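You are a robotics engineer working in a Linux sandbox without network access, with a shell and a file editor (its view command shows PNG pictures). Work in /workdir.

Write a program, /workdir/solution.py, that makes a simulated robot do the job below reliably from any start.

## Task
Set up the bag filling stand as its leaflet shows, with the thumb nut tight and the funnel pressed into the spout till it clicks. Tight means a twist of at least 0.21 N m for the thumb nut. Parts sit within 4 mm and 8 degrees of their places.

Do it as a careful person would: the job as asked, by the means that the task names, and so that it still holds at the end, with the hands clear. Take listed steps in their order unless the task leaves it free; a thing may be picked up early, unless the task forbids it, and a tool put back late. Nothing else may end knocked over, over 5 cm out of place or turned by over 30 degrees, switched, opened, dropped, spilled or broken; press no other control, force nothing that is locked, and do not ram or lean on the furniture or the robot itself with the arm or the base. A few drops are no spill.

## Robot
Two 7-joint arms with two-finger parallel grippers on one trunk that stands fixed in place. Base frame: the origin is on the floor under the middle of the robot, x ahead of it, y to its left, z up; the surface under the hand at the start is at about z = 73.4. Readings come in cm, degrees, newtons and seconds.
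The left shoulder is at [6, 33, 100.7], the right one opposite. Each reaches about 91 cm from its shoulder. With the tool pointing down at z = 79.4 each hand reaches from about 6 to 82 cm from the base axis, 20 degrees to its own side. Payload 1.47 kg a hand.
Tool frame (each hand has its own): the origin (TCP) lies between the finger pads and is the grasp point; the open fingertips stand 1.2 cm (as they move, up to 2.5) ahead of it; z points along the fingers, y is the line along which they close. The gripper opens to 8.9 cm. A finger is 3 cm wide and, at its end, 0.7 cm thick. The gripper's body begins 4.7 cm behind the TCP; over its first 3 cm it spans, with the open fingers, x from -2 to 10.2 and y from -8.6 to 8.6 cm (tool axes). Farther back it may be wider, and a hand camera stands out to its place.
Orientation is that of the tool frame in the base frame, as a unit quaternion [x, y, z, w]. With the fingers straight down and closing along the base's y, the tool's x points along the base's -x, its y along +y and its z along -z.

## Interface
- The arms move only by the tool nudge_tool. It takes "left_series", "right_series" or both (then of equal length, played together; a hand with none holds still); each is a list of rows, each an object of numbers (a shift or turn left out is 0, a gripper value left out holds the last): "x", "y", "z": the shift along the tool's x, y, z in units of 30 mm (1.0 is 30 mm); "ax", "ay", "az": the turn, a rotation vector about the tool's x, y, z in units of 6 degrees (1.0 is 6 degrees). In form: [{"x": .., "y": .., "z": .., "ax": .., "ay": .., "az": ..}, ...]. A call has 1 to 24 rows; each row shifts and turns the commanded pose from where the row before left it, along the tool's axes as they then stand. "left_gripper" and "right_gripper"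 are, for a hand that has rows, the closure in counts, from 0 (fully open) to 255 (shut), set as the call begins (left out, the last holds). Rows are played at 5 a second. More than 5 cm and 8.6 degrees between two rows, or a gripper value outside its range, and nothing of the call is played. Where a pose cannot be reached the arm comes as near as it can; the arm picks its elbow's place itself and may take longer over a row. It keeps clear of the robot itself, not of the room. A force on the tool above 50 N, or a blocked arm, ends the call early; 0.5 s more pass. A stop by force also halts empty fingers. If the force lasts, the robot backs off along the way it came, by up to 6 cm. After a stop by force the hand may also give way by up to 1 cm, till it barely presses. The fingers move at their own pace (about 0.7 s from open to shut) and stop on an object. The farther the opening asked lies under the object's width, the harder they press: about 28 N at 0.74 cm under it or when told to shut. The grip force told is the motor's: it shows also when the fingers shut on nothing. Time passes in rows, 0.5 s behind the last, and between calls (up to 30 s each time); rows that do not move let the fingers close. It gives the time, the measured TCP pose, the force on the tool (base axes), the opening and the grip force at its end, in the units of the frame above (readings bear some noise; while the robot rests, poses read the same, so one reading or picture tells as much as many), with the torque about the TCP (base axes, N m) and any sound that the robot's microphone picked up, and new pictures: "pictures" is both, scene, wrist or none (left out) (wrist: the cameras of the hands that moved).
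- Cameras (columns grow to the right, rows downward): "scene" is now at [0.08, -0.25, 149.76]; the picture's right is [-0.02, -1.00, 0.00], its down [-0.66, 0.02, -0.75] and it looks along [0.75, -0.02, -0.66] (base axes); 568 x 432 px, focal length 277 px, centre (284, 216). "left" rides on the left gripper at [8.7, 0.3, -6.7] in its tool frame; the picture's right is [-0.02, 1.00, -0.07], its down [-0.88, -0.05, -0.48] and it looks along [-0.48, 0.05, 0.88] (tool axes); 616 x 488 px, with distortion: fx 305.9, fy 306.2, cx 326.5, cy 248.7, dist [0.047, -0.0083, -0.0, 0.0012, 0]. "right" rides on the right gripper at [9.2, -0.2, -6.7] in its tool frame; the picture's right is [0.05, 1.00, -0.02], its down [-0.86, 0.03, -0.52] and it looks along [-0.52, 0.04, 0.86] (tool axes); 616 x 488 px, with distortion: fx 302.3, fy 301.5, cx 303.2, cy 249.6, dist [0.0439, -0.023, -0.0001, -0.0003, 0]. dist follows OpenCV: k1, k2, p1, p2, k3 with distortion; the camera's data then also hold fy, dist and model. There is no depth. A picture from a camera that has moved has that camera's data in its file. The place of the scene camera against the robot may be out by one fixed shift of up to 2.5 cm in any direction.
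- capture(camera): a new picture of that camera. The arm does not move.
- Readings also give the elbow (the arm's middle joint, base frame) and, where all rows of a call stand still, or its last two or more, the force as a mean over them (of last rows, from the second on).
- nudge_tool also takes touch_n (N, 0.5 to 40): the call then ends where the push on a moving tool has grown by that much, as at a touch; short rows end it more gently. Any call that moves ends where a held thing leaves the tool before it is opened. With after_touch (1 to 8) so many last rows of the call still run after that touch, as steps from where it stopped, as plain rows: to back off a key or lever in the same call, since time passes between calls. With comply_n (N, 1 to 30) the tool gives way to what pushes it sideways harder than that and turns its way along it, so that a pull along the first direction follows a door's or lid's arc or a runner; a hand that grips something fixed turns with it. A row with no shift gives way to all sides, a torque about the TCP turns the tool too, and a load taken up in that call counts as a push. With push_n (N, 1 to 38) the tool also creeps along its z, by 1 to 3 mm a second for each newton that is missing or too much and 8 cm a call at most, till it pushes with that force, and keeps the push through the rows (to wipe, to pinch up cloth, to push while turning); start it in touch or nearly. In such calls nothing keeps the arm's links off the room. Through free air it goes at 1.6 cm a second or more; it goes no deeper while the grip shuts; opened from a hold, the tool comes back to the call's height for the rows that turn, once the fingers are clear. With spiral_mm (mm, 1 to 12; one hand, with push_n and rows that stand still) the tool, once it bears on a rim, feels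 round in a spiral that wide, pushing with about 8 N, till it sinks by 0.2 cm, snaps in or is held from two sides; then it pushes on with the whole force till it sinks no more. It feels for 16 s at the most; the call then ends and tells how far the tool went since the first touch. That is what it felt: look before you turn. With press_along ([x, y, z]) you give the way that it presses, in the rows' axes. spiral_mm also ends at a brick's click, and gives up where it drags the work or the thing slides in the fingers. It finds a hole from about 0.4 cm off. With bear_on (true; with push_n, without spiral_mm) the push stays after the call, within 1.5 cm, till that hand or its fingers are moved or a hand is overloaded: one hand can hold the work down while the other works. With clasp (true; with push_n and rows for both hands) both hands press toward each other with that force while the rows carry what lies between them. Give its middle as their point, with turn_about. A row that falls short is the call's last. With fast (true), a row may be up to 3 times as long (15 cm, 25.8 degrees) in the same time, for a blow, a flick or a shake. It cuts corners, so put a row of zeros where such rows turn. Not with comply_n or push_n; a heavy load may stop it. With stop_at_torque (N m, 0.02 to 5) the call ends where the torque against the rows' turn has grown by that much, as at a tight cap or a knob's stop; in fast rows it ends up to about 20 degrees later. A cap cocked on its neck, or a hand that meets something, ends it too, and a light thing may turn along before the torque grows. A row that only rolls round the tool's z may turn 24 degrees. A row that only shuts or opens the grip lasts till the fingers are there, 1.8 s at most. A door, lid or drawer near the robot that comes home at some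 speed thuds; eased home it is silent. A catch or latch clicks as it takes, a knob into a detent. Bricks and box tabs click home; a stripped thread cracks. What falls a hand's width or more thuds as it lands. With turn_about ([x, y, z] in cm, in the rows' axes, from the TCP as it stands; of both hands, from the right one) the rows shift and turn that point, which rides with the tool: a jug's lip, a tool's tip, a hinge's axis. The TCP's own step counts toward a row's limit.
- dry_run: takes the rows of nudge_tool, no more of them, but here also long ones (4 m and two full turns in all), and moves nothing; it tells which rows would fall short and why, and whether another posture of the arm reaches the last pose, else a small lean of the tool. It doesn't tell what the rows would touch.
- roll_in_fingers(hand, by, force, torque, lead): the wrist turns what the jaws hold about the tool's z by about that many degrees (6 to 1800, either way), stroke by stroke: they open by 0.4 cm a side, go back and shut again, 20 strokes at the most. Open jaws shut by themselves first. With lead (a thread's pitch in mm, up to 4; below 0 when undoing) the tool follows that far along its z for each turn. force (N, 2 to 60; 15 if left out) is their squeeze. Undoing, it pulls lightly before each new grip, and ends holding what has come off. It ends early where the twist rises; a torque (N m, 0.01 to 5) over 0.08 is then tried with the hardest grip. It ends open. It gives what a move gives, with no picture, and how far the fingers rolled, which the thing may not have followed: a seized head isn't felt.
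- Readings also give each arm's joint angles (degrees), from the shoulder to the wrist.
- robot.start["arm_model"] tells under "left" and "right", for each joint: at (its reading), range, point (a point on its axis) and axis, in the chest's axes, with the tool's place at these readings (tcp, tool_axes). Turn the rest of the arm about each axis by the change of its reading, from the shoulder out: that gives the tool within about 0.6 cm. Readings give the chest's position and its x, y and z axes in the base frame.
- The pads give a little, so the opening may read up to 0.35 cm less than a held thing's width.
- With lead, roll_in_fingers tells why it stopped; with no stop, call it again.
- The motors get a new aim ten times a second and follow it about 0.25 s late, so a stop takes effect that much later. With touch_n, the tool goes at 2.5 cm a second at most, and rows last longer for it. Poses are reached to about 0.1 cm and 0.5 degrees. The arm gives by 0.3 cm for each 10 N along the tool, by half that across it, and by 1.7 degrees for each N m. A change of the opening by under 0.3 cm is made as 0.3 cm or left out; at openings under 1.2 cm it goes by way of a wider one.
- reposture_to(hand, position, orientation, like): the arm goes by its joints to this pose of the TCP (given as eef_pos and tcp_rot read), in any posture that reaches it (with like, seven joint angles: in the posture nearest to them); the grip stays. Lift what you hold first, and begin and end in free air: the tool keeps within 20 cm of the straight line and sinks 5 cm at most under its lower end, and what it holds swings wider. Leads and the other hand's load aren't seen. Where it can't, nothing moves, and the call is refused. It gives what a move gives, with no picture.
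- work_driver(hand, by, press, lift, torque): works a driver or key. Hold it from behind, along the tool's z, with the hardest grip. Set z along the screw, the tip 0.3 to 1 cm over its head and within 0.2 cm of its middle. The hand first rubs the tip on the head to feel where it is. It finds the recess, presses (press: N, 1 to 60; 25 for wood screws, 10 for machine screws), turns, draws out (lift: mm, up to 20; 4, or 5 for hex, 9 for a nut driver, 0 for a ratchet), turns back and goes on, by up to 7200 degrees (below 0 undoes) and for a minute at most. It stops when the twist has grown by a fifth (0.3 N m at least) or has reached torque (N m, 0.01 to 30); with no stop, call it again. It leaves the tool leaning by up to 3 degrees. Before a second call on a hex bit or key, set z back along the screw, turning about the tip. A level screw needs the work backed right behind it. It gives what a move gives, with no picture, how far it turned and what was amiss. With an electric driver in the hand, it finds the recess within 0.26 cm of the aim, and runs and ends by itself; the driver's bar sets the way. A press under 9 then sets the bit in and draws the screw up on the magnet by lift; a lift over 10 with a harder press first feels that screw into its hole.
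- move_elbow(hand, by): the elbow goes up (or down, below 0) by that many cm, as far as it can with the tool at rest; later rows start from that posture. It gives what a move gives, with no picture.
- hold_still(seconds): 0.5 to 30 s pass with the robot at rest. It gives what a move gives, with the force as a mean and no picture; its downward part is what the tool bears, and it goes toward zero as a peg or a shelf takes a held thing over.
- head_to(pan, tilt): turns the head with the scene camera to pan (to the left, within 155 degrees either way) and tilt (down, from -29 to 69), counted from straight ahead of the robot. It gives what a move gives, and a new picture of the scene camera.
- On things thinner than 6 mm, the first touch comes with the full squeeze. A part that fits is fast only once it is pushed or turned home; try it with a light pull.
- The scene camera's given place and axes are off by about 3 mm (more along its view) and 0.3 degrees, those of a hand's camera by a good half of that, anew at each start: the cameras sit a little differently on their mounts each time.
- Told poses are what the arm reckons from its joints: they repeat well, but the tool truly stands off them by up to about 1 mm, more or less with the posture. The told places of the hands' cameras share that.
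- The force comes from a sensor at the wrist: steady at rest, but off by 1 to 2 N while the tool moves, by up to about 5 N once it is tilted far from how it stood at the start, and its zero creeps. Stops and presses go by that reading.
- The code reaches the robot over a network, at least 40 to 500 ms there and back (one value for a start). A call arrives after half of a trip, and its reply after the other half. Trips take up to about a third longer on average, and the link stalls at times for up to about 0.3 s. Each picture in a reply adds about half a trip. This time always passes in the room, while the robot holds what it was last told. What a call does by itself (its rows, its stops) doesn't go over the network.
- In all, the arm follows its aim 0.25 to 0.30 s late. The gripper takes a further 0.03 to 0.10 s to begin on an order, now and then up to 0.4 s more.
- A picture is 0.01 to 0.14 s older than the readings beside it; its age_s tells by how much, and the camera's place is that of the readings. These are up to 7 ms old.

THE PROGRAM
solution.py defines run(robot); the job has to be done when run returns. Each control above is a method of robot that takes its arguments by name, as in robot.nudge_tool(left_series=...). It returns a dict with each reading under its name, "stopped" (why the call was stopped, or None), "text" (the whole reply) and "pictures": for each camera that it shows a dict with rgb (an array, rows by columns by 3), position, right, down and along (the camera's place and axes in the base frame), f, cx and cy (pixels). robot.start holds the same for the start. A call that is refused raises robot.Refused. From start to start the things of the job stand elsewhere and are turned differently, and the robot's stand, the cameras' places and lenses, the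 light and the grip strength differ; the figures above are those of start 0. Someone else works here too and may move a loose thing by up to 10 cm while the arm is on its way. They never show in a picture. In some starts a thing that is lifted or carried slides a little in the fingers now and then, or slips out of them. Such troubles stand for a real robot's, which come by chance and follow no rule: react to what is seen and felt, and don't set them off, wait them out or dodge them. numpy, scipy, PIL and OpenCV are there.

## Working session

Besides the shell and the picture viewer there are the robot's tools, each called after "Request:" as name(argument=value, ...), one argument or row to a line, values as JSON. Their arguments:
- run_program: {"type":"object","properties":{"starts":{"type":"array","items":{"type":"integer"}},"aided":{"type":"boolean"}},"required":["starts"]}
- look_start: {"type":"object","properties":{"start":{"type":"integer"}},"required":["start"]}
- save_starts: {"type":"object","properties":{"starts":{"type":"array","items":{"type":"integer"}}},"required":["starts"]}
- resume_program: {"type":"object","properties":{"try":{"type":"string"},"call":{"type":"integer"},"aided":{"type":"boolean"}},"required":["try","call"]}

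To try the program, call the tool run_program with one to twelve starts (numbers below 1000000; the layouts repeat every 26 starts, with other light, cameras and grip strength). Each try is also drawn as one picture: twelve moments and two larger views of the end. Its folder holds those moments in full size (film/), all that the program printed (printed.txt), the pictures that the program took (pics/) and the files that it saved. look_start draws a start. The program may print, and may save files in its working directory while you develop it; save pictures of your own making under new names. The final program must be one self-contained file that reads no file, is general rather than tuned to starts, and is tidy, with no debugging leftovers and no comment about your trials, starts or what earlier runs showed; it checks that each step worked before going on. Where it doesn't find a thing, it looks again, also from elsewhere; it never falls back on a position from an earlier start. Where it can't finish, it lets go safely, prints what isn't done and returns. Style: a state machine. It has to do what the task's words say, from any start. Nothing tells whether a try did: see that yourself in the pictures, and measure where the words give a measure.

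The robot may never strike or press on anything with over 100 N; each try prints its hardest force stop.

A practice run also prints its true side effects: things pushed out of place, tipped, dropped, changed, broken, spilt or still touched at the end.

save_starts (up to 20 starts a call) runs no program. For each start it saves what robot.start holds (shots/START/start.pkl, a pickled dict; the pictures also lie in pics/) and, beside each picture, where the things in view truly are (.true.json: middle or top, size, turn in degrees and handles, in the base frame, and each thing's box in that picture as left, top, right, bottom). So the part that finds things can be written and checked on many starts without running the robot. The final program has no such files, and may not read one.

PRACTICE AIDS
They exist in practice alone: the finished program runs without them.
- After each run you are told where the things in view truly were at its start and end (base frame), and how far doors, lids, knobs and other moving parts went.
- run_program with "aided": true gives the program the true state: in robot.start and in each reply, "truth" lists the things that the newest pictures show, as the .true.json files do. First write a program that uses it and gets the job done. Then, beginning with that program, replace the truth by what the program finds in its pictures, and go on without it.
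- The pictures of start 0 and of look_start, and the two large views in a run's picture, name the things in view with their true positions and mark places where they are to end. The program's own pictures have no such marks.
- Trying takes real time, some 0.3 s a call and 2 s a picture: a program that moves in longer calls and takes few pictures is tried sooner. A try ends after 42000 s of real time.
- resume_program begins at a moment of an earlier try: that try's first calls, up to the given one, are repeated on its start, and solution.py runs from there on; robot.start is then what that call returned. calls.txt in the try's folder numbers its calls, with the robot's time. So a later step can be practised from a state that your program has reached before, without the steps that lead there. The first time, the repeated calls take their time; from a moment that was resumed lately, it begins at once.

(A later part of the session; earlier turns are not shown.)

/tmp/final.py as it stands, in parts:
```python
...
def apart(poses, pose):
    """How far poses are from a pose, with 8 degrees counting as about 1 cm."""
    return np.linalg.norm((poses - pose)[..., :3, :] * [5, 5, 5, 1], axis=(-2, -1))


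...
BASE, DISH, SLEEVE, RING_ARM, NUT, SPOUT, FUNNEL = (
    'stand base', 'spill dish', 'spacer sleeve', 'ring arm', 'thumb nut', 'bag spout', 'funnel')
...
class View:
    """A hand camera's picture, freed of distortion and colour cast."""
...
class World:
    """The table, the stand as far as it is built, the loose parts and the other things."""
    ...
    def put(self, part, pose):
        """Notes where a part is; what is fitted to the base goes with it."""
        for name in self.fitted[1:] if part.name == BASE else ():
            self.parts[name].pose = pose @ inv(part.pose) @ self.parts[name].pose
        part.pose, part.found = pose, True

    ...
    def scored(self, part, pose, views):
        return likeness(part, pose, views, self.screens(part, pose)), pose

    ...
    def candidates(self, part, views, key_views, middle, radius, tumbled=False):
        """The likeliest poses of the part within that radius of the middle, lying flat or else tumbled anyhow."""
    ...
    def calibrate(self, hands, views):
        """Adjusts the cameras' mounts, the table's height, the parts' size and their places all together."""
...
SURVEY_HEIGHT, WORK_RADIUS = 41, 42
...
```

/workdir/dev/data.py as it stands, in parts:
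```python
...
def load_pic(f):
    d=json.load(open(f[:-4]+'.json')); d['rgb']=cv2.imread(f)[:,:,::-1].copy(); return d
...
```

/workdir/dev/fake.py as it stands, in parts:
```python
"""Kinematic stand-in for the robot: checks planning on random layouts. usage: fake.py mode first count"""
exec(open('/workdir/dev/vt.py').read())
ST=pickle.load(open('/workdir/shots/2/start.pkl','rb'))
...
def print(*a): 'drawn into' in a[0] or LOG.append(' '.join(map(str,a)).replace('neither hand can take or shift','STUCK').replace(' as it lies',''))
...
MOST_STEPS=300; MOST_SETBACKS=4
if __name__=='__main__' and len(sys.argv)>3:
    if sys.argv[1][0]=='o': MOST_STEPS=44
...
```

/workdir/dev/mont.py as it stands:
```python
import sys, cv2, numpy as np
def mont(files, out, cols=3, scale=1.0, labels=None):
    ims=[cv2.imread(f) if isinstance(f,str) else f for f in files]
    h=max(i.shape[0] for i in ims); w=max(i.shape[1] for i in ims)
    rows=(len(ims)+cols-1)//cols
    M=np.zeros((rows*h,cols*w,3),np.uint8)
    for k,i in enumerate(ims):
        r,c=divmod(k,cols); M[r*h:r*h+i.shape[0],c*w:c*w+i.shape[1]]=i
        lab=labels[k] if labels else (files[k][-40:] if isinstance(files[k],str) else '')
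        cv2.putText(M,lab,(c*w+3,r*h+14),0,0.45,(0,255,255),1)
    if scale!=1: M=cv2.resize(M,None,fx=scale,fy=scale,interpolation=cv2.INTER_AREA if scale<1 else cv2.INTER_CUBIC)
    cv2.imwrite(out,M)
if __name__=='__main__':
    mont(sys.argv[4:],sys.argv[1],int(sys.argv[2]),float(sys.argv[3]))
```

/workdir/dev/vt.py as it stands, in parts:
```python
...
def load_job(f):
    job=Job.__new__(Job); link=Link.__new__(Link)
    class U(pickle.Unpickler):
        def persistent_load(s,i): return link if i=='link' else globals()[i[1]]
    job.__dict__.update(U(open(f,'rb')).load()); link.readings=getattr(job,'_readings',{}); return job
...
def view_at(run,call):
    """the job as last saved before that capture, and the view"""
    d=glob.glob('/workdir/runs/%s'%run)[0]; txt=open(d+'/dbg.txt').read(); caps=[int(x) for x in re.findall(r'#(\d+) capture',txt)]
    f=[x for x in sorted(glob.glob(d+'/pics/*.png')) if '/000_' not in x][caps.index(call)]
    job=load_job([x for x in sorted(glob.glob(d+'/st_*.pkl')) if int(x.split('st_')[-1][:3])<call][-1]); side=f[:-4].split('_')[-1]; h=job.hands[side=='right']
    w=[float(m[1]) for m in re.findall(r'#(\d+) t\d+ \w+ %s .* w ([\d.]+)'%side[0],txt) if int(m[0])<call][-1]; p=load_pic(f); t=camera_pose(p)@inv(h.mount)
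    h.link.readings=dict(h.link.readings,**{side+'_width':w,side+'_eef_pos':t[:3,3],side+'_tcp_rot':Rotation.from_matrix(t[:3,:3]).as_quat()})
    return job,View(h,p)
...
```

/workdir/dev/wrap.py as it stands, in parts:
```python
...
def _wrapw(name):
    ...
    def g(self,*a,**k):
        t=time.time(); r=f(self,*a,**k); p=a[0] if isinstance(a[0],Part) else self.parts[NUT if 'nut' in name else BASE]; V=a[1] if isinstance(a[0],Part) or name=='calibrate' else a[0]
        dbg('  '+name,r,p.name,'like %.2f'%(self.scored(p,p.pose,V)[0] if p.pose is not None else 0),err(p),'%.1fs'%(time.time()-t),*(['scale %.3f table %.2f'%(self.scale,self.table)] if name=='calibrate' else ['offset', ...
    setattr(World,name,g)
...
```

```bash
cd /workdir && grep "locate_base" runs/038_start65/dbg.txt | cut -c1-170; L=$(grep -n "FORCED DROP bag" runs/038_start65/dbg.txt | cut -d: -f1); sed -n "$((L-2)),$((L+12))p" runs/038_start65/dbg.txt | cut -c1-230;  tail -n +$((L+13)) runs/038_start65/dbg.txt | grep -v "^ *#\|^BASE" | cut -c1-170 | head -50; grep "^BASE" runs/038_start65/dbg.txt | uniq | tail -8
```

```text
  locate_base False stand base like 0.00  400.5s
  locate_base True stand base like 0.39 stand base at [ 67.   -17.86  81.93] tilt 0.0 460.8s
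    #283 capture
  held 0.52 d [-0.02  0.06  0.06] [-0.11 -0.48 -0.03] bag spout err [ 0.09 -0.01 -0.07] tilt 0.2/0 0.2s
FORCED DROP bag spout 10 10
BASE 66.6 -16.9 -53.0
    #284 t575 play r rows10 {} [64.73, -18.27, 101.93] F [0.0, -0.1, -0.9] T [0.03, 0.0, -0.01] w 4.76 27.6 
BASE 66.7 -16.9 -53.0
    #285 t576 play r rows2 {'right_gripper': 75} [65.45, -17.28, 101.9] F [0.2, 0.0, 0.0] T [0.03, 0.01, 0.0] w 6.27 0.1 {'heard': 'thud'}
>> Setback: the bag spout has slipped out of the fingers.
STATE recover call 285 real 1554
BASE 66.7 -16.9 -53.0
    #286 t577 play r rows1 {'right_gripper': 32} [65.44, -17.26, 101.88] F [0.0, -0.04, -0.26] T [0.02, -0.01, 0.0] w 7.81 0.0 
BASE 66.7 -16.9 -53.0
    #287 t579 play r rows6 {} [65.46, -17.29, 106.84] F [0.1, 0.1, -0.4] T [-0.01, 0.01, 0.0] w 7.81 0.1 
STATE choose call 287 real 1555
STATE search call 287 real 1555
  locate False bag spout like 0.17 bag spout err [0.54 1.36 9.72] tilt 0.1/0 10.6s
  locate False bag spout like 0.17 bag spout err [0.54 1.36 9.72] tilt 0.1/0 101.3s
  locate False bag spout like 0.09 bag spout err [0.54 1.36 9.72] tilt 0.1/0 10.5s
  locate False bag spout like 0.09 bag spout err [0.54 1.36 9.72] tilt 0.1/0 70.7s
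  locate False bag spout like 0.17 bag spout err [0.54 1.36 9.72] tilt 0.1/0 8.0s
  locate False bag spout like 0.00 bag spout err [0.54 1.36 9.72] tilt 0.1/0 7.8s
  locate False bag spout like 0.00 bag spout err [0.54 1.36 9.72] tilt 0.1/0 9.6s
  locate False bag spout like 0.00 bag spout err [0.54 1.36 9.72] tilt 0.1/0 9.7s
  locate False bag spout like 0.00 bag spout err [0.54 1.36 9.72] tilt 0.1/0 6.7s
  locate False bag spout like 0.00 bag spout err [0.54 1.36 9.72] tilt 0.1/0 6.7s
  locate False bag spout like 0.00 bag spout err [0.54 1.36 9.72] tilt 0.1/0 9.3s
  locate False bag spout like 0.00 bag spout err [0.54 1.36 9.72] tilt 0.1/0 5.1s
>> Setback: the bag spout is not in sight.
STATE recover call 359 real 1967
STATE choose call 361 real 1971
STATE search call 361 real 1971
  locate False bag spout like 0.13 bag spout err [0.54 1.36 9.72] tilt 0.1/0 11.7s
  locate False bag spout like 0.13 bag spout err [0.54 1.36 9.72] tilt 0.1/0 61.0s
  locate False bag spout like 0.12 bag spout err [0.54 1.36 9.72] tilt 0.1/0 9.7s
  locate False bag spout like 0.12 bag spout err [0.54 1.36 9.72] tilt 0.1/0 50.5s
  locate False bag spout like 0.13 bag spout err [0.54 1.36 9.72] tilt 0.1/0 13.2s
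  locate False bag spout like 0.03 bag spout err [0.54 1.36 9.72] tilt 0.1/0 10.9s
  locate False bag spout like 0.00 bag spout err [0.54 1.36 9.72] tilt 0.1/0 12.3s
  locate False bag spout like 0.00 bag spout err [0.54 1.36 9.72] tilt 0.1/0 11.9s
  locate False bag spout like 0.00 bag spout err [0.54 1.36 9.72] tilt 0.1/0 8.2s
  locate False bag spout like 0.00 bag spout err [0.54 1.36 9.72] tilt 0.1/0 7.6s
  locate False bag spout like 0.00 bag spout err [0.54 1.36 9.72] tilt 0.1/0 7.5s
  locate False bag spout like 0.00 bag spout err [0.54 1.36 9.72] tilt 0.1/0 8.2s
>> Setback: the bag spout is not in sight.
STATE recover call 435 real 2338
STATE choose call 437 real 2344
STATE search call 437 real 2344
  locate False bag spout like 0.14 bag spout err [0.54 1.36 9.72] tilt 0.1/0 9.8s
  locate False bag spout like 0.14 bag spout err [0.54 1.36 9.72] tilt 0.1/0 53.9s
  locate False bag spout like 0.12 bag spout err [0.54 1.36 9.72] tilt 0.1/0 7.4s
  locate False bag spout like 0.12 bag spout err [0.54 1.36 9.72] tilt 0.1/0 44.7s
  locate False bag spout like 0.14 bag spout err [0.54 1.36 9.72] tilt 0.1/0 10.8s
  locate False bag spout like 0.10 bag spout err [0.54 1.36 9.72] tilt 0.1/0 9.9s
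  locate False bag spout like 0.00 bag spout err [0.54 1.36 9.72] tilt 0.1/0 10.3s
  locate False bag spout like 0.00 bag spout err [0.54 1.36 9.72] tilt 0.1/0 10.5s
  locate True bag spout like 0.38 bag spout err [ 22.92  17.07 -12.6 ] tilt 83.0/0 6.7s
STATE choose call 492 real 2632
STATE drag call 492 real 2632
>> Setback: neither hand can take or shift the bag spout as it lies.
STATE recover call 492 real 2632
STATE choose call 494 real 2637
STATE search call 494 real 2637
  locate True bag spout like 0.40 bag spout err [ 23.13  17.48 -12.6 ] tilt 83.0/0 7.5s
STATE choose call 503 real 2657
STATE drag call 503 real 2657
BASE 66.7 -17.8 -47.0
BASE 66.7 -17.7 -48.0
BASE 66.7 -17.6 -48.0
BASE 66.7 -17.4 -50.0
BASE 66.6 -17.2 -51.0
BASE 66.6 -17.1 -52.0
BASE 66.6 -16.9 -53.0
BASE 66.7 -16.9 -53.0
```

```bash
cd /workdir && grep "locate_base" runs/0[2-3]*/dbg.txt | awk '{print $7,$3,$1}' | sort -n | head -12; grep -h "locate_base" runs/0[2-3]*/dbg.txt | wc -l; grep -v "^ *#\|^BASE" runs/038_start65/dbg.txt | head -22 | cut -c1-170; grep track_stand runs/038_start65/dbg.txt | awk '{printf "%s ",$6}' | cut -c1-400; echo; for s in 27 29; do L=$(grep -n "did not close" runs/038_start$s/dbg.txt | cut -d: -f1); tail -n +$L runs/038_start$s/dbg.txt | grep "gripper': 255" | head -1 | cut -c1-170; done; cd runs/038_start65/pics;  python3 /workdir/dev/mont.py /workdir/dev/m.png 3 0.8 $(ls | grep png | grep -v "^000" | sed -n '5p;8p;11p;14p;22p;28p')
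```

```text
0.00 False runs/038_start65/dbg.txt:
0.39 True runs/021_start34/dbg.txt:
0.39 True runs/033_start16/dbg.txt:
0.39 True runs/034_start16/dbg.txt:
0.39 True runs/038_start65/dbg.txt:
0.42 True runs/029_start112/dbg.txt:
0.42 True runs/036_start48/dbg.txt:
0.43 True runs/021_start36/dbg.txt:
0.44 True runs/020_start9/dbg.txt:
0.44 True runs/024_start60/dbg.txt:
0.45 True runs/022_start38/dbg.txt:
0.45 True runs/027_start86/dbg.txt:
82
STATE survey call 0 real 0
  locate_base False stand base like 0.00  400.5s
>> Setback: the stand base is not in sight.
STATE recover call 31 real 445
STATE survey call 31 real 445
  locate_base True stand base like 0.39 stand base at [ 67.   -17.86  81.93] tilt 0.0 460.8s
  calibrate None stand base like 0.57 stand base at [ 66.96 -18.    82.02] tilt 0.0 0.5s scale 1.050 table 73.14
  locate True spacer sleeve like 0.73 spacer sleeve err [ 0.2  -0.11 -0.  ] tilt 0.0/0 8.1s
  locate True funnel like 0.64 funnel err [ 0.25 -0.22 -0.04] tilt 59.0/59 11.5s
  locate True ring arm like 0.61 ring arm err [ 0.32 -0.23 -0.07] tilt 0.0/0 yaw 110.5/110.0 11.0s
  locate False spill dish like 0.00  6.5s
  locate True bag spout like 0.61 bag spout err [ 0.24 -0.08 -0.08] tilt 0.0/0 14.7s
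  locate False thumb nut like 0.00  9.9s
  calibrate None stand base like 0.61 stand base err [ 0.07 -0.01 -0.1 ] tilt 0.0/0 yaw -47.3/-47.0 4.1s scale 1.049 table 73.12
>> The stand base is found.
STATE choose call 74 real 1075
STATE search call 74 real 1075
  locate True spill dish like 0.71 spill dish err [ 0.12  0.1  -0.06] tilt 0.0/0 3.4s
STATE choose call 84 real 1095
STATE search call 84 real 1095
  locate True thumb nut like 0.66 thumb nut err [ 0.16 -0.07 -0.04] tilt 0.0/0 4.2s
STATE choose call 94 real 1116
0.64 0.55 0.62 0.62 0.51 0.51 0.58 0.56 0.53 0.67 0.61 0.53 0.59 0.57 0.54 0.60 0.57 0.55 0.61 0.57 0.57 

    #201 t398 play r rows1 {'right_gripper': 255} [57.7, -2.35, 76.2] F [-0.29, 0.23, 0.06] T [-0.02, -0.08, 0.01] w 2.93 27.7 
    #183 t392 play l rows1 {'left_gripper': 255} [48.98, -15.26, 76.19] F [0.05, 0.16, 1.08] T [0.01, 0.05, 0.0] w 3.04 28.2 
```

View /workdir/dev/m.png

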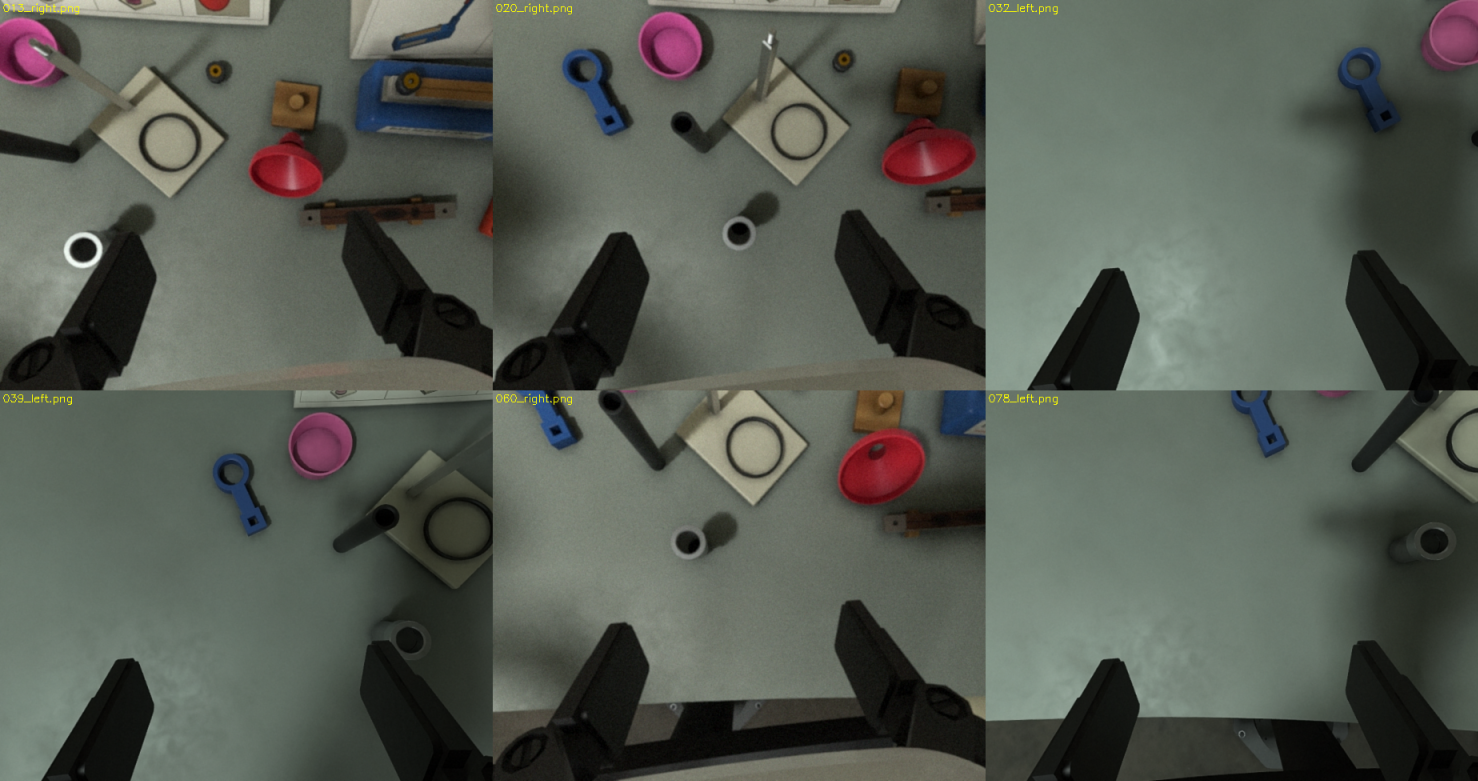

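```bash
cd /workdir && cat src/e_vision.py; cat dev/data.py
```

```text
# ----------------------------------------------------------------------------
# Pictures, and fitting shapes to their edges
# ----------------------------------------------------------------------------

LIGHT_RED_YELLOW = np.float32([[1 / 3, 1 / 3, 1 / 3], [1, -1, 0], [0.5, 0.5, -1]])
NO_SCREENS = np.zeros((0, 4, 3))
RECOGNISED, CERTAIN = 0.38, 0.5
SLIDES = ((0, 0, 0), (0, .7, 0), (.6, .2, 0), (-.6, .2, 0), (0, .2, 12), (0, .2, -12), (0, .2, 25), (0, .2, -25))


def camera_pose(picture):
    axes = np.transpose([picture['right'], picture['down'], picture['along']])
    return frame(Rotation.from_matrix(axes).as_matrix(), picture['position'])


def blur(image, sigma):
    return cv2.GaussianBlur(image, (0, 0), sigma)


def sample(image, pixels):
    """The image's values at a table of pixels; zero outside."""
    return cv2.remap(image, np.float32(pixels), None, cv2.INTER_LINEAR)


class View:
    """A hand camera's picture, freed of distortion and colour cast."""

    def __init__(self, hand, picture):
        self.hand, self.told = hand, camera_pose(picture)
        self.lens = np.array([[picture['f'], 0, picture['cx']],
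                              [0, picture.get('fy', picture['f']), picture['cy']], [0, 0, 1]])
        self.size = picture['rgb'].shape[1::-1]
        source = cv2.initUndistortRectifyMap(self.lens, np.array(picture.get('dist', np.zeros(5)), float), None,
                                             self.lens, self.size, cv2.CV_32FC2)[0]
        rgb = cv2.remap(np.float32(picture['rgb']), source, None, cv2.INTER_CUBIC, borderMode=cv2.BORDER_REPLICATE)
        self.inside = np.uint8(((source > 2) & (source < np.array(self.size) - 3)).all(2))
        fingers = [apply(inv(hand.mount @ hand.correction), cuboid(*box)) for box in hand.boxes()[:8]]
        self.fingers, self.clear = np.concatenate(fingers), self.inside.copy()
        for box in fingers:
            cv2.fillConvexPoly(self.clear, cv2.convexHull(np.int32(self.pixels(box).reshape(-1, 2))), 0)
        self.clear = cv2.erode(self.clear, np.ones((15, 15), np.uint8))
        rgb = np.maximum(rgb, 0) / np.maximum(np.median(rgb[self.clear > 0]), 10)
        rgb = rgb / self._cast(rgb)
        self.tones = np.log(rgb + 0.2) @ LIGHT_RED_YELLOW.T
        opposed = rgb @ LIGHT_RED_YELLOW.T
        smooth = np.dstack([blur(opposed[..., 0], 0.6), 0.8 * blur(opposed[..., 1:], 1.0)])
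        gain = (self.inside / 32 / (blur(opposed[..., 0], 5) + 0.2))[..., None]
        dx, dy = gain * cv2.Scharr(smooth, -1, 1, 0), gain * cv2.Scharr(smooth, -1, 0, 1)
        self.tensor = np.float32(np.dstack([(dx * dx).sum(2), (dx * dy).sum(2), (dy * dy).sum(2)]))
        self.grain = np.sqrt(np.median((self.tensor[..., 0] + self.tensor[..., 2])[self.clear > 0]))

    def _cast(self, rgb):
        """The commonest tint, which is the table's."""
        tints = np.log(blur(rgb, 2)[::4, ::4][self.clear[::4, ::4] > 0] + 0.02)
        tints -= tints.mean(1, keepdims=True)
        dull = np.linalg.norm(tints, axis=1)
        return np.exp(np.median(tints[dull <= max(0.3, np.percentile(dull, 10))], axis=0))

    @property
    def pose(self):
        return self.told @ self.hand.correction

    def pixels(self, points):
        """Where points given in the camera's frame show."""
        return points[..., :2] / np.maximum(points[..., 2:], 0.5) * self.lens.diagonal()[:2] + self.lens[:2, 2]

    def shows(self, points, screens):
        """Which of the points, in the camera's frame, are in the picture and behind neither a finger nor a screen."""
        pixels = self.pixels(points)
        shown = (points[:, 2] > 2) & ((pixels > 14) & (pixels < np.array(self.size) - 15)).all(1)
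        shown[shown] = ~hidden(points[shown], np.concatenate([self.fingers, apply(inv(self.pose), screens)]))
        return shown

    def edges_of(self, shape, placement):
        """A placed shape's edge points: their indices, places, and normals and lengths in the picture."""
        index = shape.edges_seen_from(inv(placement)[:3, 3])
        points = apply(placement, shape.edge_points[index])
        ways = 100 * (self.pixels(points + 0.01 * shape.edge_ways[index] @ placement[:3, :3].T) - self.pixels(points))
        return index, points, unit(ways[:, ::-1] * [1, -1]), np.linalg.norm(ways, axis=1) * shape.edge_lengths[index]

    def contrast(self, normals, pixels=None):
        """How strongly an edge with that normal shows at each pixel, in units of a just visible one."""
        xx, xy, yy = np.moveaxis(self.tensor if pixels is None else sample(self.tensor, pixels), -1, 0)
        x, y = np.moveaxis(normals, -1, 0)
        across = np.maximum(xx * x * x + 2 * xy * x * y + yy * y * y, 0)
        lengthwise = np.maximum(xx + yy - across, 0)
        return np.maximum(np.sqrt(across) - np.sqrt(lengthwise), 0) / np.hypot(0.008, 1.5 * self.grain)

    def edge_maps(self):
        """For eight normals: how much better an edge with that normal shows nearby than one across it."""
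        maps = []
        for angle in np.arange(8) * np.pi / 8:
            contrast = np.float32(self.contrast(np.float32([np.cos(angle), np.sin(angle)])) * self.clear)
            maps.append(blur(cv2.dilate(contrast ** 2 / (contrast ** 2 + 1), np.ones((3, 3))), 1.0))
        return np.float16(maps - 0.7 * np.roll(maps, 4, axis=0))

    def painted(self, paint):
        """Where the picture has that colour."""
        hue, stray, _, lightest = paint
        light, red, yellow = np.moveaxis(blur(self.tones, 0.7), -1, 0)
        if hue is None:
            return np.float32((np.hypot(red, yellow) < 0.3) & (light < lightest))
        return np.float32((np.hypot(red, yellow) > 0.2) & (abs(wrap(np.degrees(np.arctan2(yellow, red)) - hue)) < stray))


class Outline:
    """The visible edge points of a placed shape, each with the picture's edges that lie across from it."""

    def __init__(self, view, shape, placement, screens, reach):
        index, points, normals, lengths = view.edges_of(shape, placement)
        shown = view.shows(points, screens)
        self.share, self.index = shown.mean(), index[shown]
        self.points, self.pixels = shape.edge_points[self.index], view.pixels(points[shown])
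        self.normals, self.weights = normals[shown], np.minimum(lengths[shown], 8)
        steps = np.arange(-np.ceil(reach) - 1, np.ceil(reach) + 2)
        profile = np.zeros((0, len(steps)))
        if shown.any():
            profile = view.contrast(self.normals[:, None], self.pixels[:, None] + steps[:, None] * self.normals[:, None])
        before, here, after = profile[:, :-2], profile[:, 1:-1], profile[:, 2:]
        peak = (here > before) & (here >= after)
        self.offsets = steps[1:-1] + peak * (after - before) / np.maximum(4 * here - 2 * (before + after), 1e-9)
        self.strengths = peak * here ** 2 / (here ** 2 + 1)

    def match(self, moved, tolerance):
        """For each point, moved by so many pixels: the offset of the likely edge, and how well it shows."""
        likely = self.strengths * np.exp(-0.5 * ((self.offsets - np.reshape(moved, (-1, 1))) / tolerance) ** 2)
        return (likely ** 2 * self.offsets).sum(1) / ((likely ** 2).sum(1) + 1e-12), likely.max(1)


def adjust(sightings, place, spread, tolerances):
    """Finds the parameters, each of about its spread, at which place() lays the shapes on the pictures' edges.

    A sighting is a view, a shape and the quads that may screen it; place() gives the shapes in the cameras' frames.
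    """
    spread = np.asarray(spread, float)
    state, eye = np.zeros(len(spread)), np.eye(len(spread))
    for tolerance in tolerances:
        placements = np.array(place(state * spread))
        slopes = np.array([place((state + 1e-3 * step) * spread) for step in eye]) - placements
        outlines, jacobians = [], []
        for (view, shape, screens), placement, slope in zip(sightings, placements, slopes.swapaxes(0, 1)):
            outline = Outline(view, shape, placement, screens, 3 * tolerance)
            moved = [view.pixels(apply(placement + change, outline.points)) - outline.pixels for change in slope]
            outlines.append(outline)
            jacobians.append(1e3 * (np.array(moved) * outline.normals).sum(2).T)
        step = np.zeros(len(spread))
        for _ in range(5):
            stiffness, pull = eye.copy(), -state
            for outline, jacobian in zip(outlines, jacobians):
                offsets, support = outline.match(jacobian @ step, tolerance)
                weighted = jacobian.T * (outline.weights * support / (25 * tolerance ** 2))
                stiffness, pull = stiffness + weighted @ jacobian, pull + weighted @ offsets
            step = np.linalg.solve(stiffness, pull)
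        state = state + step
    return state * spread


def refine(part, pose, views, screens, spread, tolerances):
    """The pose near the given one that fits the views best; spread is for shifts along and turns about x, y, z."""
    hub, to_cameras = apply(pose, part.hub), inv(np.array([view.pose for view in views]))
    change = adjust([(view, part.shape, screens) for view in views],
                    lambda change: to_cameras @ twist(change, hub) @ pose, spread, tolerances)
    return twist(change, hub) @ pose


def balanced(normals, lengths):
    """Weights for edge points, such that long edges in one direction do not outweigh all the others."""
    return lengths / ((normals @ normals.T) ** 8 @ lengths / lengths.sum() + 0.05)


def likeness(part, pose, views, screens):
    """From 0 to 1: how well the views show the part's edges and colour at that pose."""
    paints, seen, found, painted = part.paints(pose), [], [], []
    for view in views:
        placement = inv(view.pose) @ pose
        outline = Outline(view, part.shape, placement, screens, 4)
        skin = apply(placement, part.shape.skin[::1 + len(part.shape.skin) // 200])
        skin = skin[view.shows(skin, np.concatenate([screens, apply(pose, part.shape.quads)]))]
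        if outline.share < 0.2 or not len(skin):
            continue
        tolerance = np.hypot(0.9, 0.04 * view.lens[0, 0] / np.linalg.norm(apply(placement, part.hub)))
        seen.append(outline.share)
        found.append(np.average(outline.match(0, tolerance)[1], weights=balanced(outline.normals, outline.weights)))
        painted.append([sample(view.painted(paint), view.pixels(skin)[None])[0] for paint in paints])
    if not seen:
        return 0.0
    colour = min(np.interp(share, (0, 0.6 * paint.share, 2 * paint.share + 0.08, 3 * paint.share + 0.15), (0, 1, 1, 0))
                 for paint, share in zip(paints, np.hstack(painted).mean(1)))
    return float(np.dot(seen, found) / (sum(seen) + 0.1) * colour)


def stands_out(part, pose, views):
    """Whether the part's colour ends at its outline, as it does not on a larger thing of that colour."""
    paint, around = PAINT[part.name], []
    for view in views:
        hull = cv2.convexHull(np.float32(view.pixels(apply(inv(view.pose) @ pose, part.shape.corners))))[:, 0]
        halo = (hull + 5 * unit(hull - hull.mean(0)))[None]
        around.extend(sample(view.painted(paint), halo)[sample(view.clear, halo) > 0])
    return paint.hue is None or sum(around) < 0.6 * paint.share * len(around)


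def could_be_anything(part, pose, views):
    """Whether this is the nut on its edge with no view of its brass, which any small dark thing resembles."""
    face = apply(pose, part.shape.high[2] * Z + 0.6 * np.array([X, Y, -X, -Y]))
    brass = (sample(view.painted(PAINT[NUT]), view.pixels(apply(inv(view.pose), face))[None]).mean()
             for view in views if angle_between(view.pose[:3, 3] - face[0], pose[:3, 2]) < 75)
    return part.name == NUT and abs(pose[2, 2]) <= 0.5 and max(brass, default=0) < 0.7


def fit_held(part, grip, view, screens):
    """The likeness and the pose in the tool's frame of a held part, which may have slid or swung between the pads."""
    tool, pads = view.told @ inv(view.hand.mount), 1.7 * Z

    def fit(guess, spread, tolerances, doubt):
        change = adjust([(view, part.shape, screens)],
                        lambda change: [inv(view.pose) @ tool @ twist(change, pads) @ guess], spread, tolerances)
        fitted = twist(change, pads) @ guess
        return likeness(part, tool @ fitted, [view], screens) - doubt, fitted

    fits = [fit(grip, (.1, .04, .06, 1, 1.5, 1), (6, 4, 2.5, 1.5, 1), 0),
            fit(grip, (.15, .1, .1, 3, 2, 1.5), (12, 8, 5, 3, 2, 1.2), 0.02)]
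    fits += [fit(twist((x, 0, z, 0, angle, 0), pads) @ grip, (.4, .06, .4, 2, 8, 1.5), (12, 8, 5, 3, 2, 1.2), 0.08)
             for x, z, angle in SLIDES]
    return max(fits, key=lambda entry: entry[0])


def proposals(part, rest, spots, view, edge_maps):
    """The few poses, with the part lying in that way on one of the spots, that suit the view's edges best."""
    paint, to_camera = part.paints(rest)[0], inv(view.pose)
    hubs = apply(to_camera, spots + apply(rest, part.hub))
    size = 0.5 * min(part.shape.radius, 5) * view.lens[0, 0] / max(view.pose[2, 3] - spots[0, 2], 10)
    hints = np.dstack([view.painted(paint) / paint.share, 2 * np.float32(edge_maps).max(0)])
    likely = (sample(blur(hints * view.clear[..., None], size), view.pixels(hubs)[None])[0] > 0.25).all(1)
    spots = spots[likely & (hubs[:, 2] > 5)]
    tiles = np.unique(spots[:, :2] // 6, axis=0, return_inverse=True)[1].ravel()
    yaws = [0] if part.round and abs(rest[2, 2]) > 0.99 else range(0, 360, 12)
    found = []
    for tile, yaw in itertools.product(set(tiles), yaws):
        members = spots[tiles == tile]
        pose = shift(members.mean(0)) @ turn(Z * yaw) @ rest
        index, points, normals, lengths = view.edges_of(part.shape, to_camera @ pose)
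        weights = np.cumsum(balanced(normals, lengths))
        chosen = np.searchsorted(weights, (np.arange(80) + 0.5) / 80 * weights[-1])
        offsets = members - members.mean(0)
        pixels = view.pixels(points[chosen] + (offsets @ to_camera[:3, :3].T)[:, None])
        columns, rows = np.moveaxis(np.clip(np.rint(pixels), 0, np.array(view.size) - 1).astype(int), -1, 0)
        bins = np.rint(np.arctan2(normals[chosen, 1], normals[chosen, 0]) * 8 / np.pi).astype(int) % 8
        scores = edge_maps[bins, rows, columns].mean(1, dtype=float)
        found.append((scores.max(), shift(offsets[scores.argmax()]) @ pose))
    return distinct(part, found, 3 if len(yaws) == 1 else 8)


def distinct(part, scored_poses, count):
    """The best of the scored poses, leaving out those that nearly repeat a better one."""
    kept = []
    marks = part.hub + np.array([0 * Z, 3 * Z] + ([] if part.round else [4 * X]))
    for score, pose in sorted(scored_poses, key=lambda entry: -entry[0]):
        if len(kept) < count and all(np.abs(apply(pose - other, marks)).max() > 1.5 for _, other in kept):
            kept.append((score, pose))
    return kept


def stereo_points(view, others, table):
    """Points of the things that stand on the table, from sweeping a level plane through the views."""
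    def detail(picture):
        fine = blur(picture.tones, 0.8) - blur(picture.tones, 3)
        fine[..., 1:] *= 0.4
        energy = np.sqrt(blur((fine ** 2).sum(2), 3))
        return fine / (energy + 0.02)[..., None], energy

    (reference, energy), details = detail(view), [detail(other)[0] for other in others]
    rays = view.pose[:3, :3] @ inv(view.lens)
    drops = 1 / np.linspace(1 / (view.pose[2, 3] - table + 2), 1 / 14, 100)
    costs = np.empty((len(drops), *energy[::2, ::2].shape), np.float32)
    for cost, drop in zip(costs, drops):
        total, count = 0.25, 0.5
        for other, fine in zip(others, details):
            baseline = view.pose[:3, 3] - other.pose[:3, 3]
            mapping = other.lens @ other.pose[:3, :3].T @ (np.eye(3) - np.outer(baseline, Z) / drop) @ rays
            warped, clear = (cv2.warpPerspective(image, mapping, view.size, flags=cv2.INTER_LINEAR | cv2.WARP_INVERSE_MAP)
                             for image in (fine, other.clear))
            difference = cv2.transform(cv2.absdiff(warped, reference) ** 2, np.ones((1, 3)))
            total = total + (cv2.blur(difference, (11, 11)) * clear)[::2, ::2]
            count = count + clear[::2, ::2]
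        cost[:] = total / count
    best, least = costs.argmin(0), costs.min(0)
    costs[abs(np.arange(len(drops), dtype=np.int8)[:, None, None] - np.int8(best)) < 4] = np.inf
    sure = (least < 0.22) & (costs.min(0) > 1.6 * least) & ((energy > 0.02) & (view.clear > 0))[::2, ::2]
    sure &= (view.tensor[::2, ::2, [0, 2]].sum(2) > (0.01 + 2 * view.grain) ** 2) & (best < len(drops) - 1)
    rows, columns = np.nonzero(sure)
    ways = np.c_[2 * columns, 2 * rows, np.ones(len(rows))] @ rays.T
    points = view.pose[:3, 3] - ways / ways[:, 2:] * drops[best[sure], None]
    points = points[(points[:, 2] > table + 0.7) & (ways[:, 2] < -0.3)]
    return points[cKDTree(points).query_ball_point(points, 1.5, return_length=True) >= 8]


import pickle, cv2, numpy as np, glob
RUNS={0:'011_start0',1:'012_start1',3:'012_start3',6:'012_start6',9:'012_start9',11:'012_start11'}
def load_log(s):
    L=pickle.load(open(f'/workdir/runs/{RUNS[s]}/log.pkl','rb'))
    for e in L: e['pic']['rgb']=cv2.imdecode(e['pic']['rgb'],1)
    return L
import json
def load_pic(f):
    d=json.load(open(f[:-4]+'.json')); d['rgb']=cv2.imread(f)[:,:,::-1].copy(); return d
def load_any(S):
    if S in RUNS: return load_log(S)
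    from scipy.spatial.transform import Rotation
    st=pickle.load(open(f'/workdir/shots/{S}/start.pkl','rb')); T={}
    for f in glob.glob(f'/workdir/shots/{S}/pics/*.true.json'): T.update({o['name']:o for o in json.load(open(f))['things']})
    def cam(p): M=np.eye(4); M[:3,:3]=np.transpose([p['right'],p['down'],p['along']]); M[:3,3]=p['position']; return M
    L=[]
    for f in sorted(glob.glob(f'/workdir/runs/011_start{S}/pics/*t.png')):
        side=f[:-4].split('_')[-1]; t=np.eye(4); t[:3,:3]=Rotation.from_quat(st[side+'_tcp_rot']).as_matrix(); t[:3,3]=st[side+'_eef_pos']
        p=load_pic(f); first='/000_' in f
        L.append(dict(tag='start' if first else 'survey',side=side,pic=p,tool=cam(p)@np.linalg.inv(cam(st['pictures'][side]))@t,opening=8.87 if first else .5,truth=T))
    return L
```

```bash
cd /workdir && for f in runs/0[2-3]*/dbg.txt; do grep -m1 "  calibrate" $f | awk '{print $6,$(NF-2)}'; done | sort -n | awk '{printf "%s/%s ",$1,$2}' | cut -c1-500; echo; cat > dev/t_base.py <<'E'
exec(open('/workdir/dev/vt.py').read())
import copy
def survey_views(run):
    d='/workdir/runs/'+run; job=load_job(sorted(glob.glob(d+'/st_*.pkl'))[0]); V=[]
    for h in job.hands: h.correction=np.eye(4)
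    for f in [x for x in sorted(glob.glob(d+'/pics/*.png')) if '/000_' not in x][:14]:
        side=f[:-4].split('_')[-1]; h=job.hands[side=='right']; h.link.readings={side+'_width':8.87}; V.append(View(h,load_pic(f)))
    return job,V
if __name__=='__main__':
  for run in sys.argv[1:]:
    job,V=survey_views(run); w=World(); base=w.parts[BASE]; t=time.time(); true=job.world.parts[BASE]
    C=w.candidates(base,V,[V[7],V[13]],(57,0),WORK_RADIUS); out=[]
    for s,p in C:
        w=World(); w.put(w.parts[BASE],p); w.table=p[2,3]; w.calibrate(job.hands,V); b=w.parts[BASE]
        out.append('%.2f>%.2f (d%.1f s%.3f)'%(s,w.scored(b,b.pose,V)[0],apart(b.pose,true.pose),w.scale))
        for h in job.hands: h.correction=np.eye(4)
    print(run,'scale %.3f'%job.world.scale,out,'%.0fs'%(time.time()-t),flush=True)
E
export OMP_NUM_THREADS=1; (timeout 560 python3 dev/t_base.py 038_start65 021_start34 029_start112 036_start46 > /tmp/a.txt 2>&1 & timeout 560 python3 dev/t_base.py 036_start48 021_start36 024_start60 036_start47 > /tmp/b.txt 2>&1; wait); cat /tmp/a.txt /tmp/b.txt | cut -c1-200
```

```text
0.46/0.981 0.46/0.981 0.57/1.050 0.62/0.996 0.62/1.027 0.63/0.977 0.63/0.994 0.63/0.998 0.63/1.016 0.64/0.999 0.64/1.006 0.64/1.010 0.64/1.015 0.65/0.972 0.65/0.993 0.65/0.995 0.65/1.001 0.65/1.004 0.65/1.006 0.65/1.006 0.65/1.006 0.65/1.007 0.65/1.010 0.65/1.011 0.65/1.020 0.65/1.031 0.66/0.979 0.66/0.982 0.66/0.983 0.66/0.987 0.66/0.991 0.66/1.001 0.66/1.001 0.66/1.003 0.66/1.007 0.66/1.013 0.66/1.031 0.67/0.975 0.67/0.983 0.67/0.992 0.67/0.993 0.67/0.994 0.67/0.995 0.67/0.997 0.67/1.002 0.67/

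Traceback (most recent call last):
  File "/workdir/dev/t_base.py", line 15, in <module>
    out.append('%.2f>%.2f (d%.1f s%.3f)'%(s,w.scored(b,b.pose,V)[0],apart(b.pose,true.pose),w.scale))
                                                                    ~~~~~^^^^^^^^^^^^^^^^^^
  File "/workdir/src/a_geometry.py", line 80, in apart
    return np.linalg.norm((poses - pose)[..., :3, :] * [5, 5, 5, 1], axis=(-2, -1))
                           ~~~~~~^~~~~~
TypeError: unsupported operand type(s) for -: 'float' and 'NoneType'
036_start48 scale 1.042 ['0.42>0.68 (d0.2 s1.042)', '0.33>0.43 (d21.6 s1.037)', '0.31>0.45 (d1.6 s1.039)'] 103s
021_start36 scale 1.003 ['0.49>0.66 (d0.1 s1.003)', '0.35>0.42 (d21.2 s1.000)', '0.31>0.37 (d14.0 s1.001)'] 95s
024_start60 scale 1.032 ['0.44>0.65 (d0.2 s1.031)', '0.35>0.44 (d21.6 s1.026)', '0.32>0.38 (d16.0 s1.028)'] 107s
036_start47 scale 0.973 ['0.48>0.68 (d0.1 s0.971)', '0.36>0.48 (d20.8 s0.966)', '0.36>0.37 (d14.5 s1.000)'] 100s
```

```bash
cd /workdir && sed -i "s#d+'/st_\*.pkl'#d+'/st_*choose.pkl'#" dev/t_base.py && export OMP_NUM_THREADS=1; (timeout 570 python3 dev/t_base.py 038_start65 021_start34 029_start112 036_start46 > /tmp/a.txt 2>&1 & timeout 570 python3 dev/t_base.py 036_start77 038_start27 036_start75 036_start68 > /tmp/b.txt 2>&1; wait); cat /tmp/a.txt /tmp/b.txt | cut -c1-200
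```

```text
038_start65 scale 1.049 ['0.38>0.61 (d0.1 s1.049)', '0.31>0.42 (d21.7 s1.046)', '0.30>0.38 (d18.9 s1.044)'] 83s
021_start34 scale 1.033 ['0.41>0.66 (d0.2 s1.031)', '0.32>0.44 (d21.6 s1.028)', '0.31>0.33 (d15.2 s1.020)'] 106s
029_start112 scale 1.032 ['0.42>0.62 (d0.1 s1.027)', '0.32>0.41 (d21.5 s1.024)', '0.30>0.36 (d10.8 s1.026)'] 104s
036_start46 scale 1.045 ['0.47>0.68 (d0.2 s1.046)', '0.34>0.43 (d21.6 s1.046)', '0.33>0.34 (d15.8 s1.017)'] 110s
036_start77 scale 1.016 ['0.52>0.63 (d0.2 s1.016)', '0.38>0.42 (d21.3 s1.011)', '0.33>0.37 (d9.7 s1.012)'] 107s
038_start27 scale 1.013 ['0.48>0.67 (d0.2 s1.015)', '0.36>0.42 (d21.3 s1.012)', '0.33>0.34 (d15.2 s0.968)'] 98s
036_start75 scale 0.973 ['0.48>0.68 (d0.0 s0.970)', '0.35>0.45 (d20.9 s0.975)', '0.34>0.35 (d14.3 s0.980)'] 121s
036_start68 scale 0.981 ['0.54>0.66 (d0.4 s0.982)', '0.37>0.44 (d20.9 s0.974)', '0.35>0.36 (d14.0 s0.978)'] 101s
```

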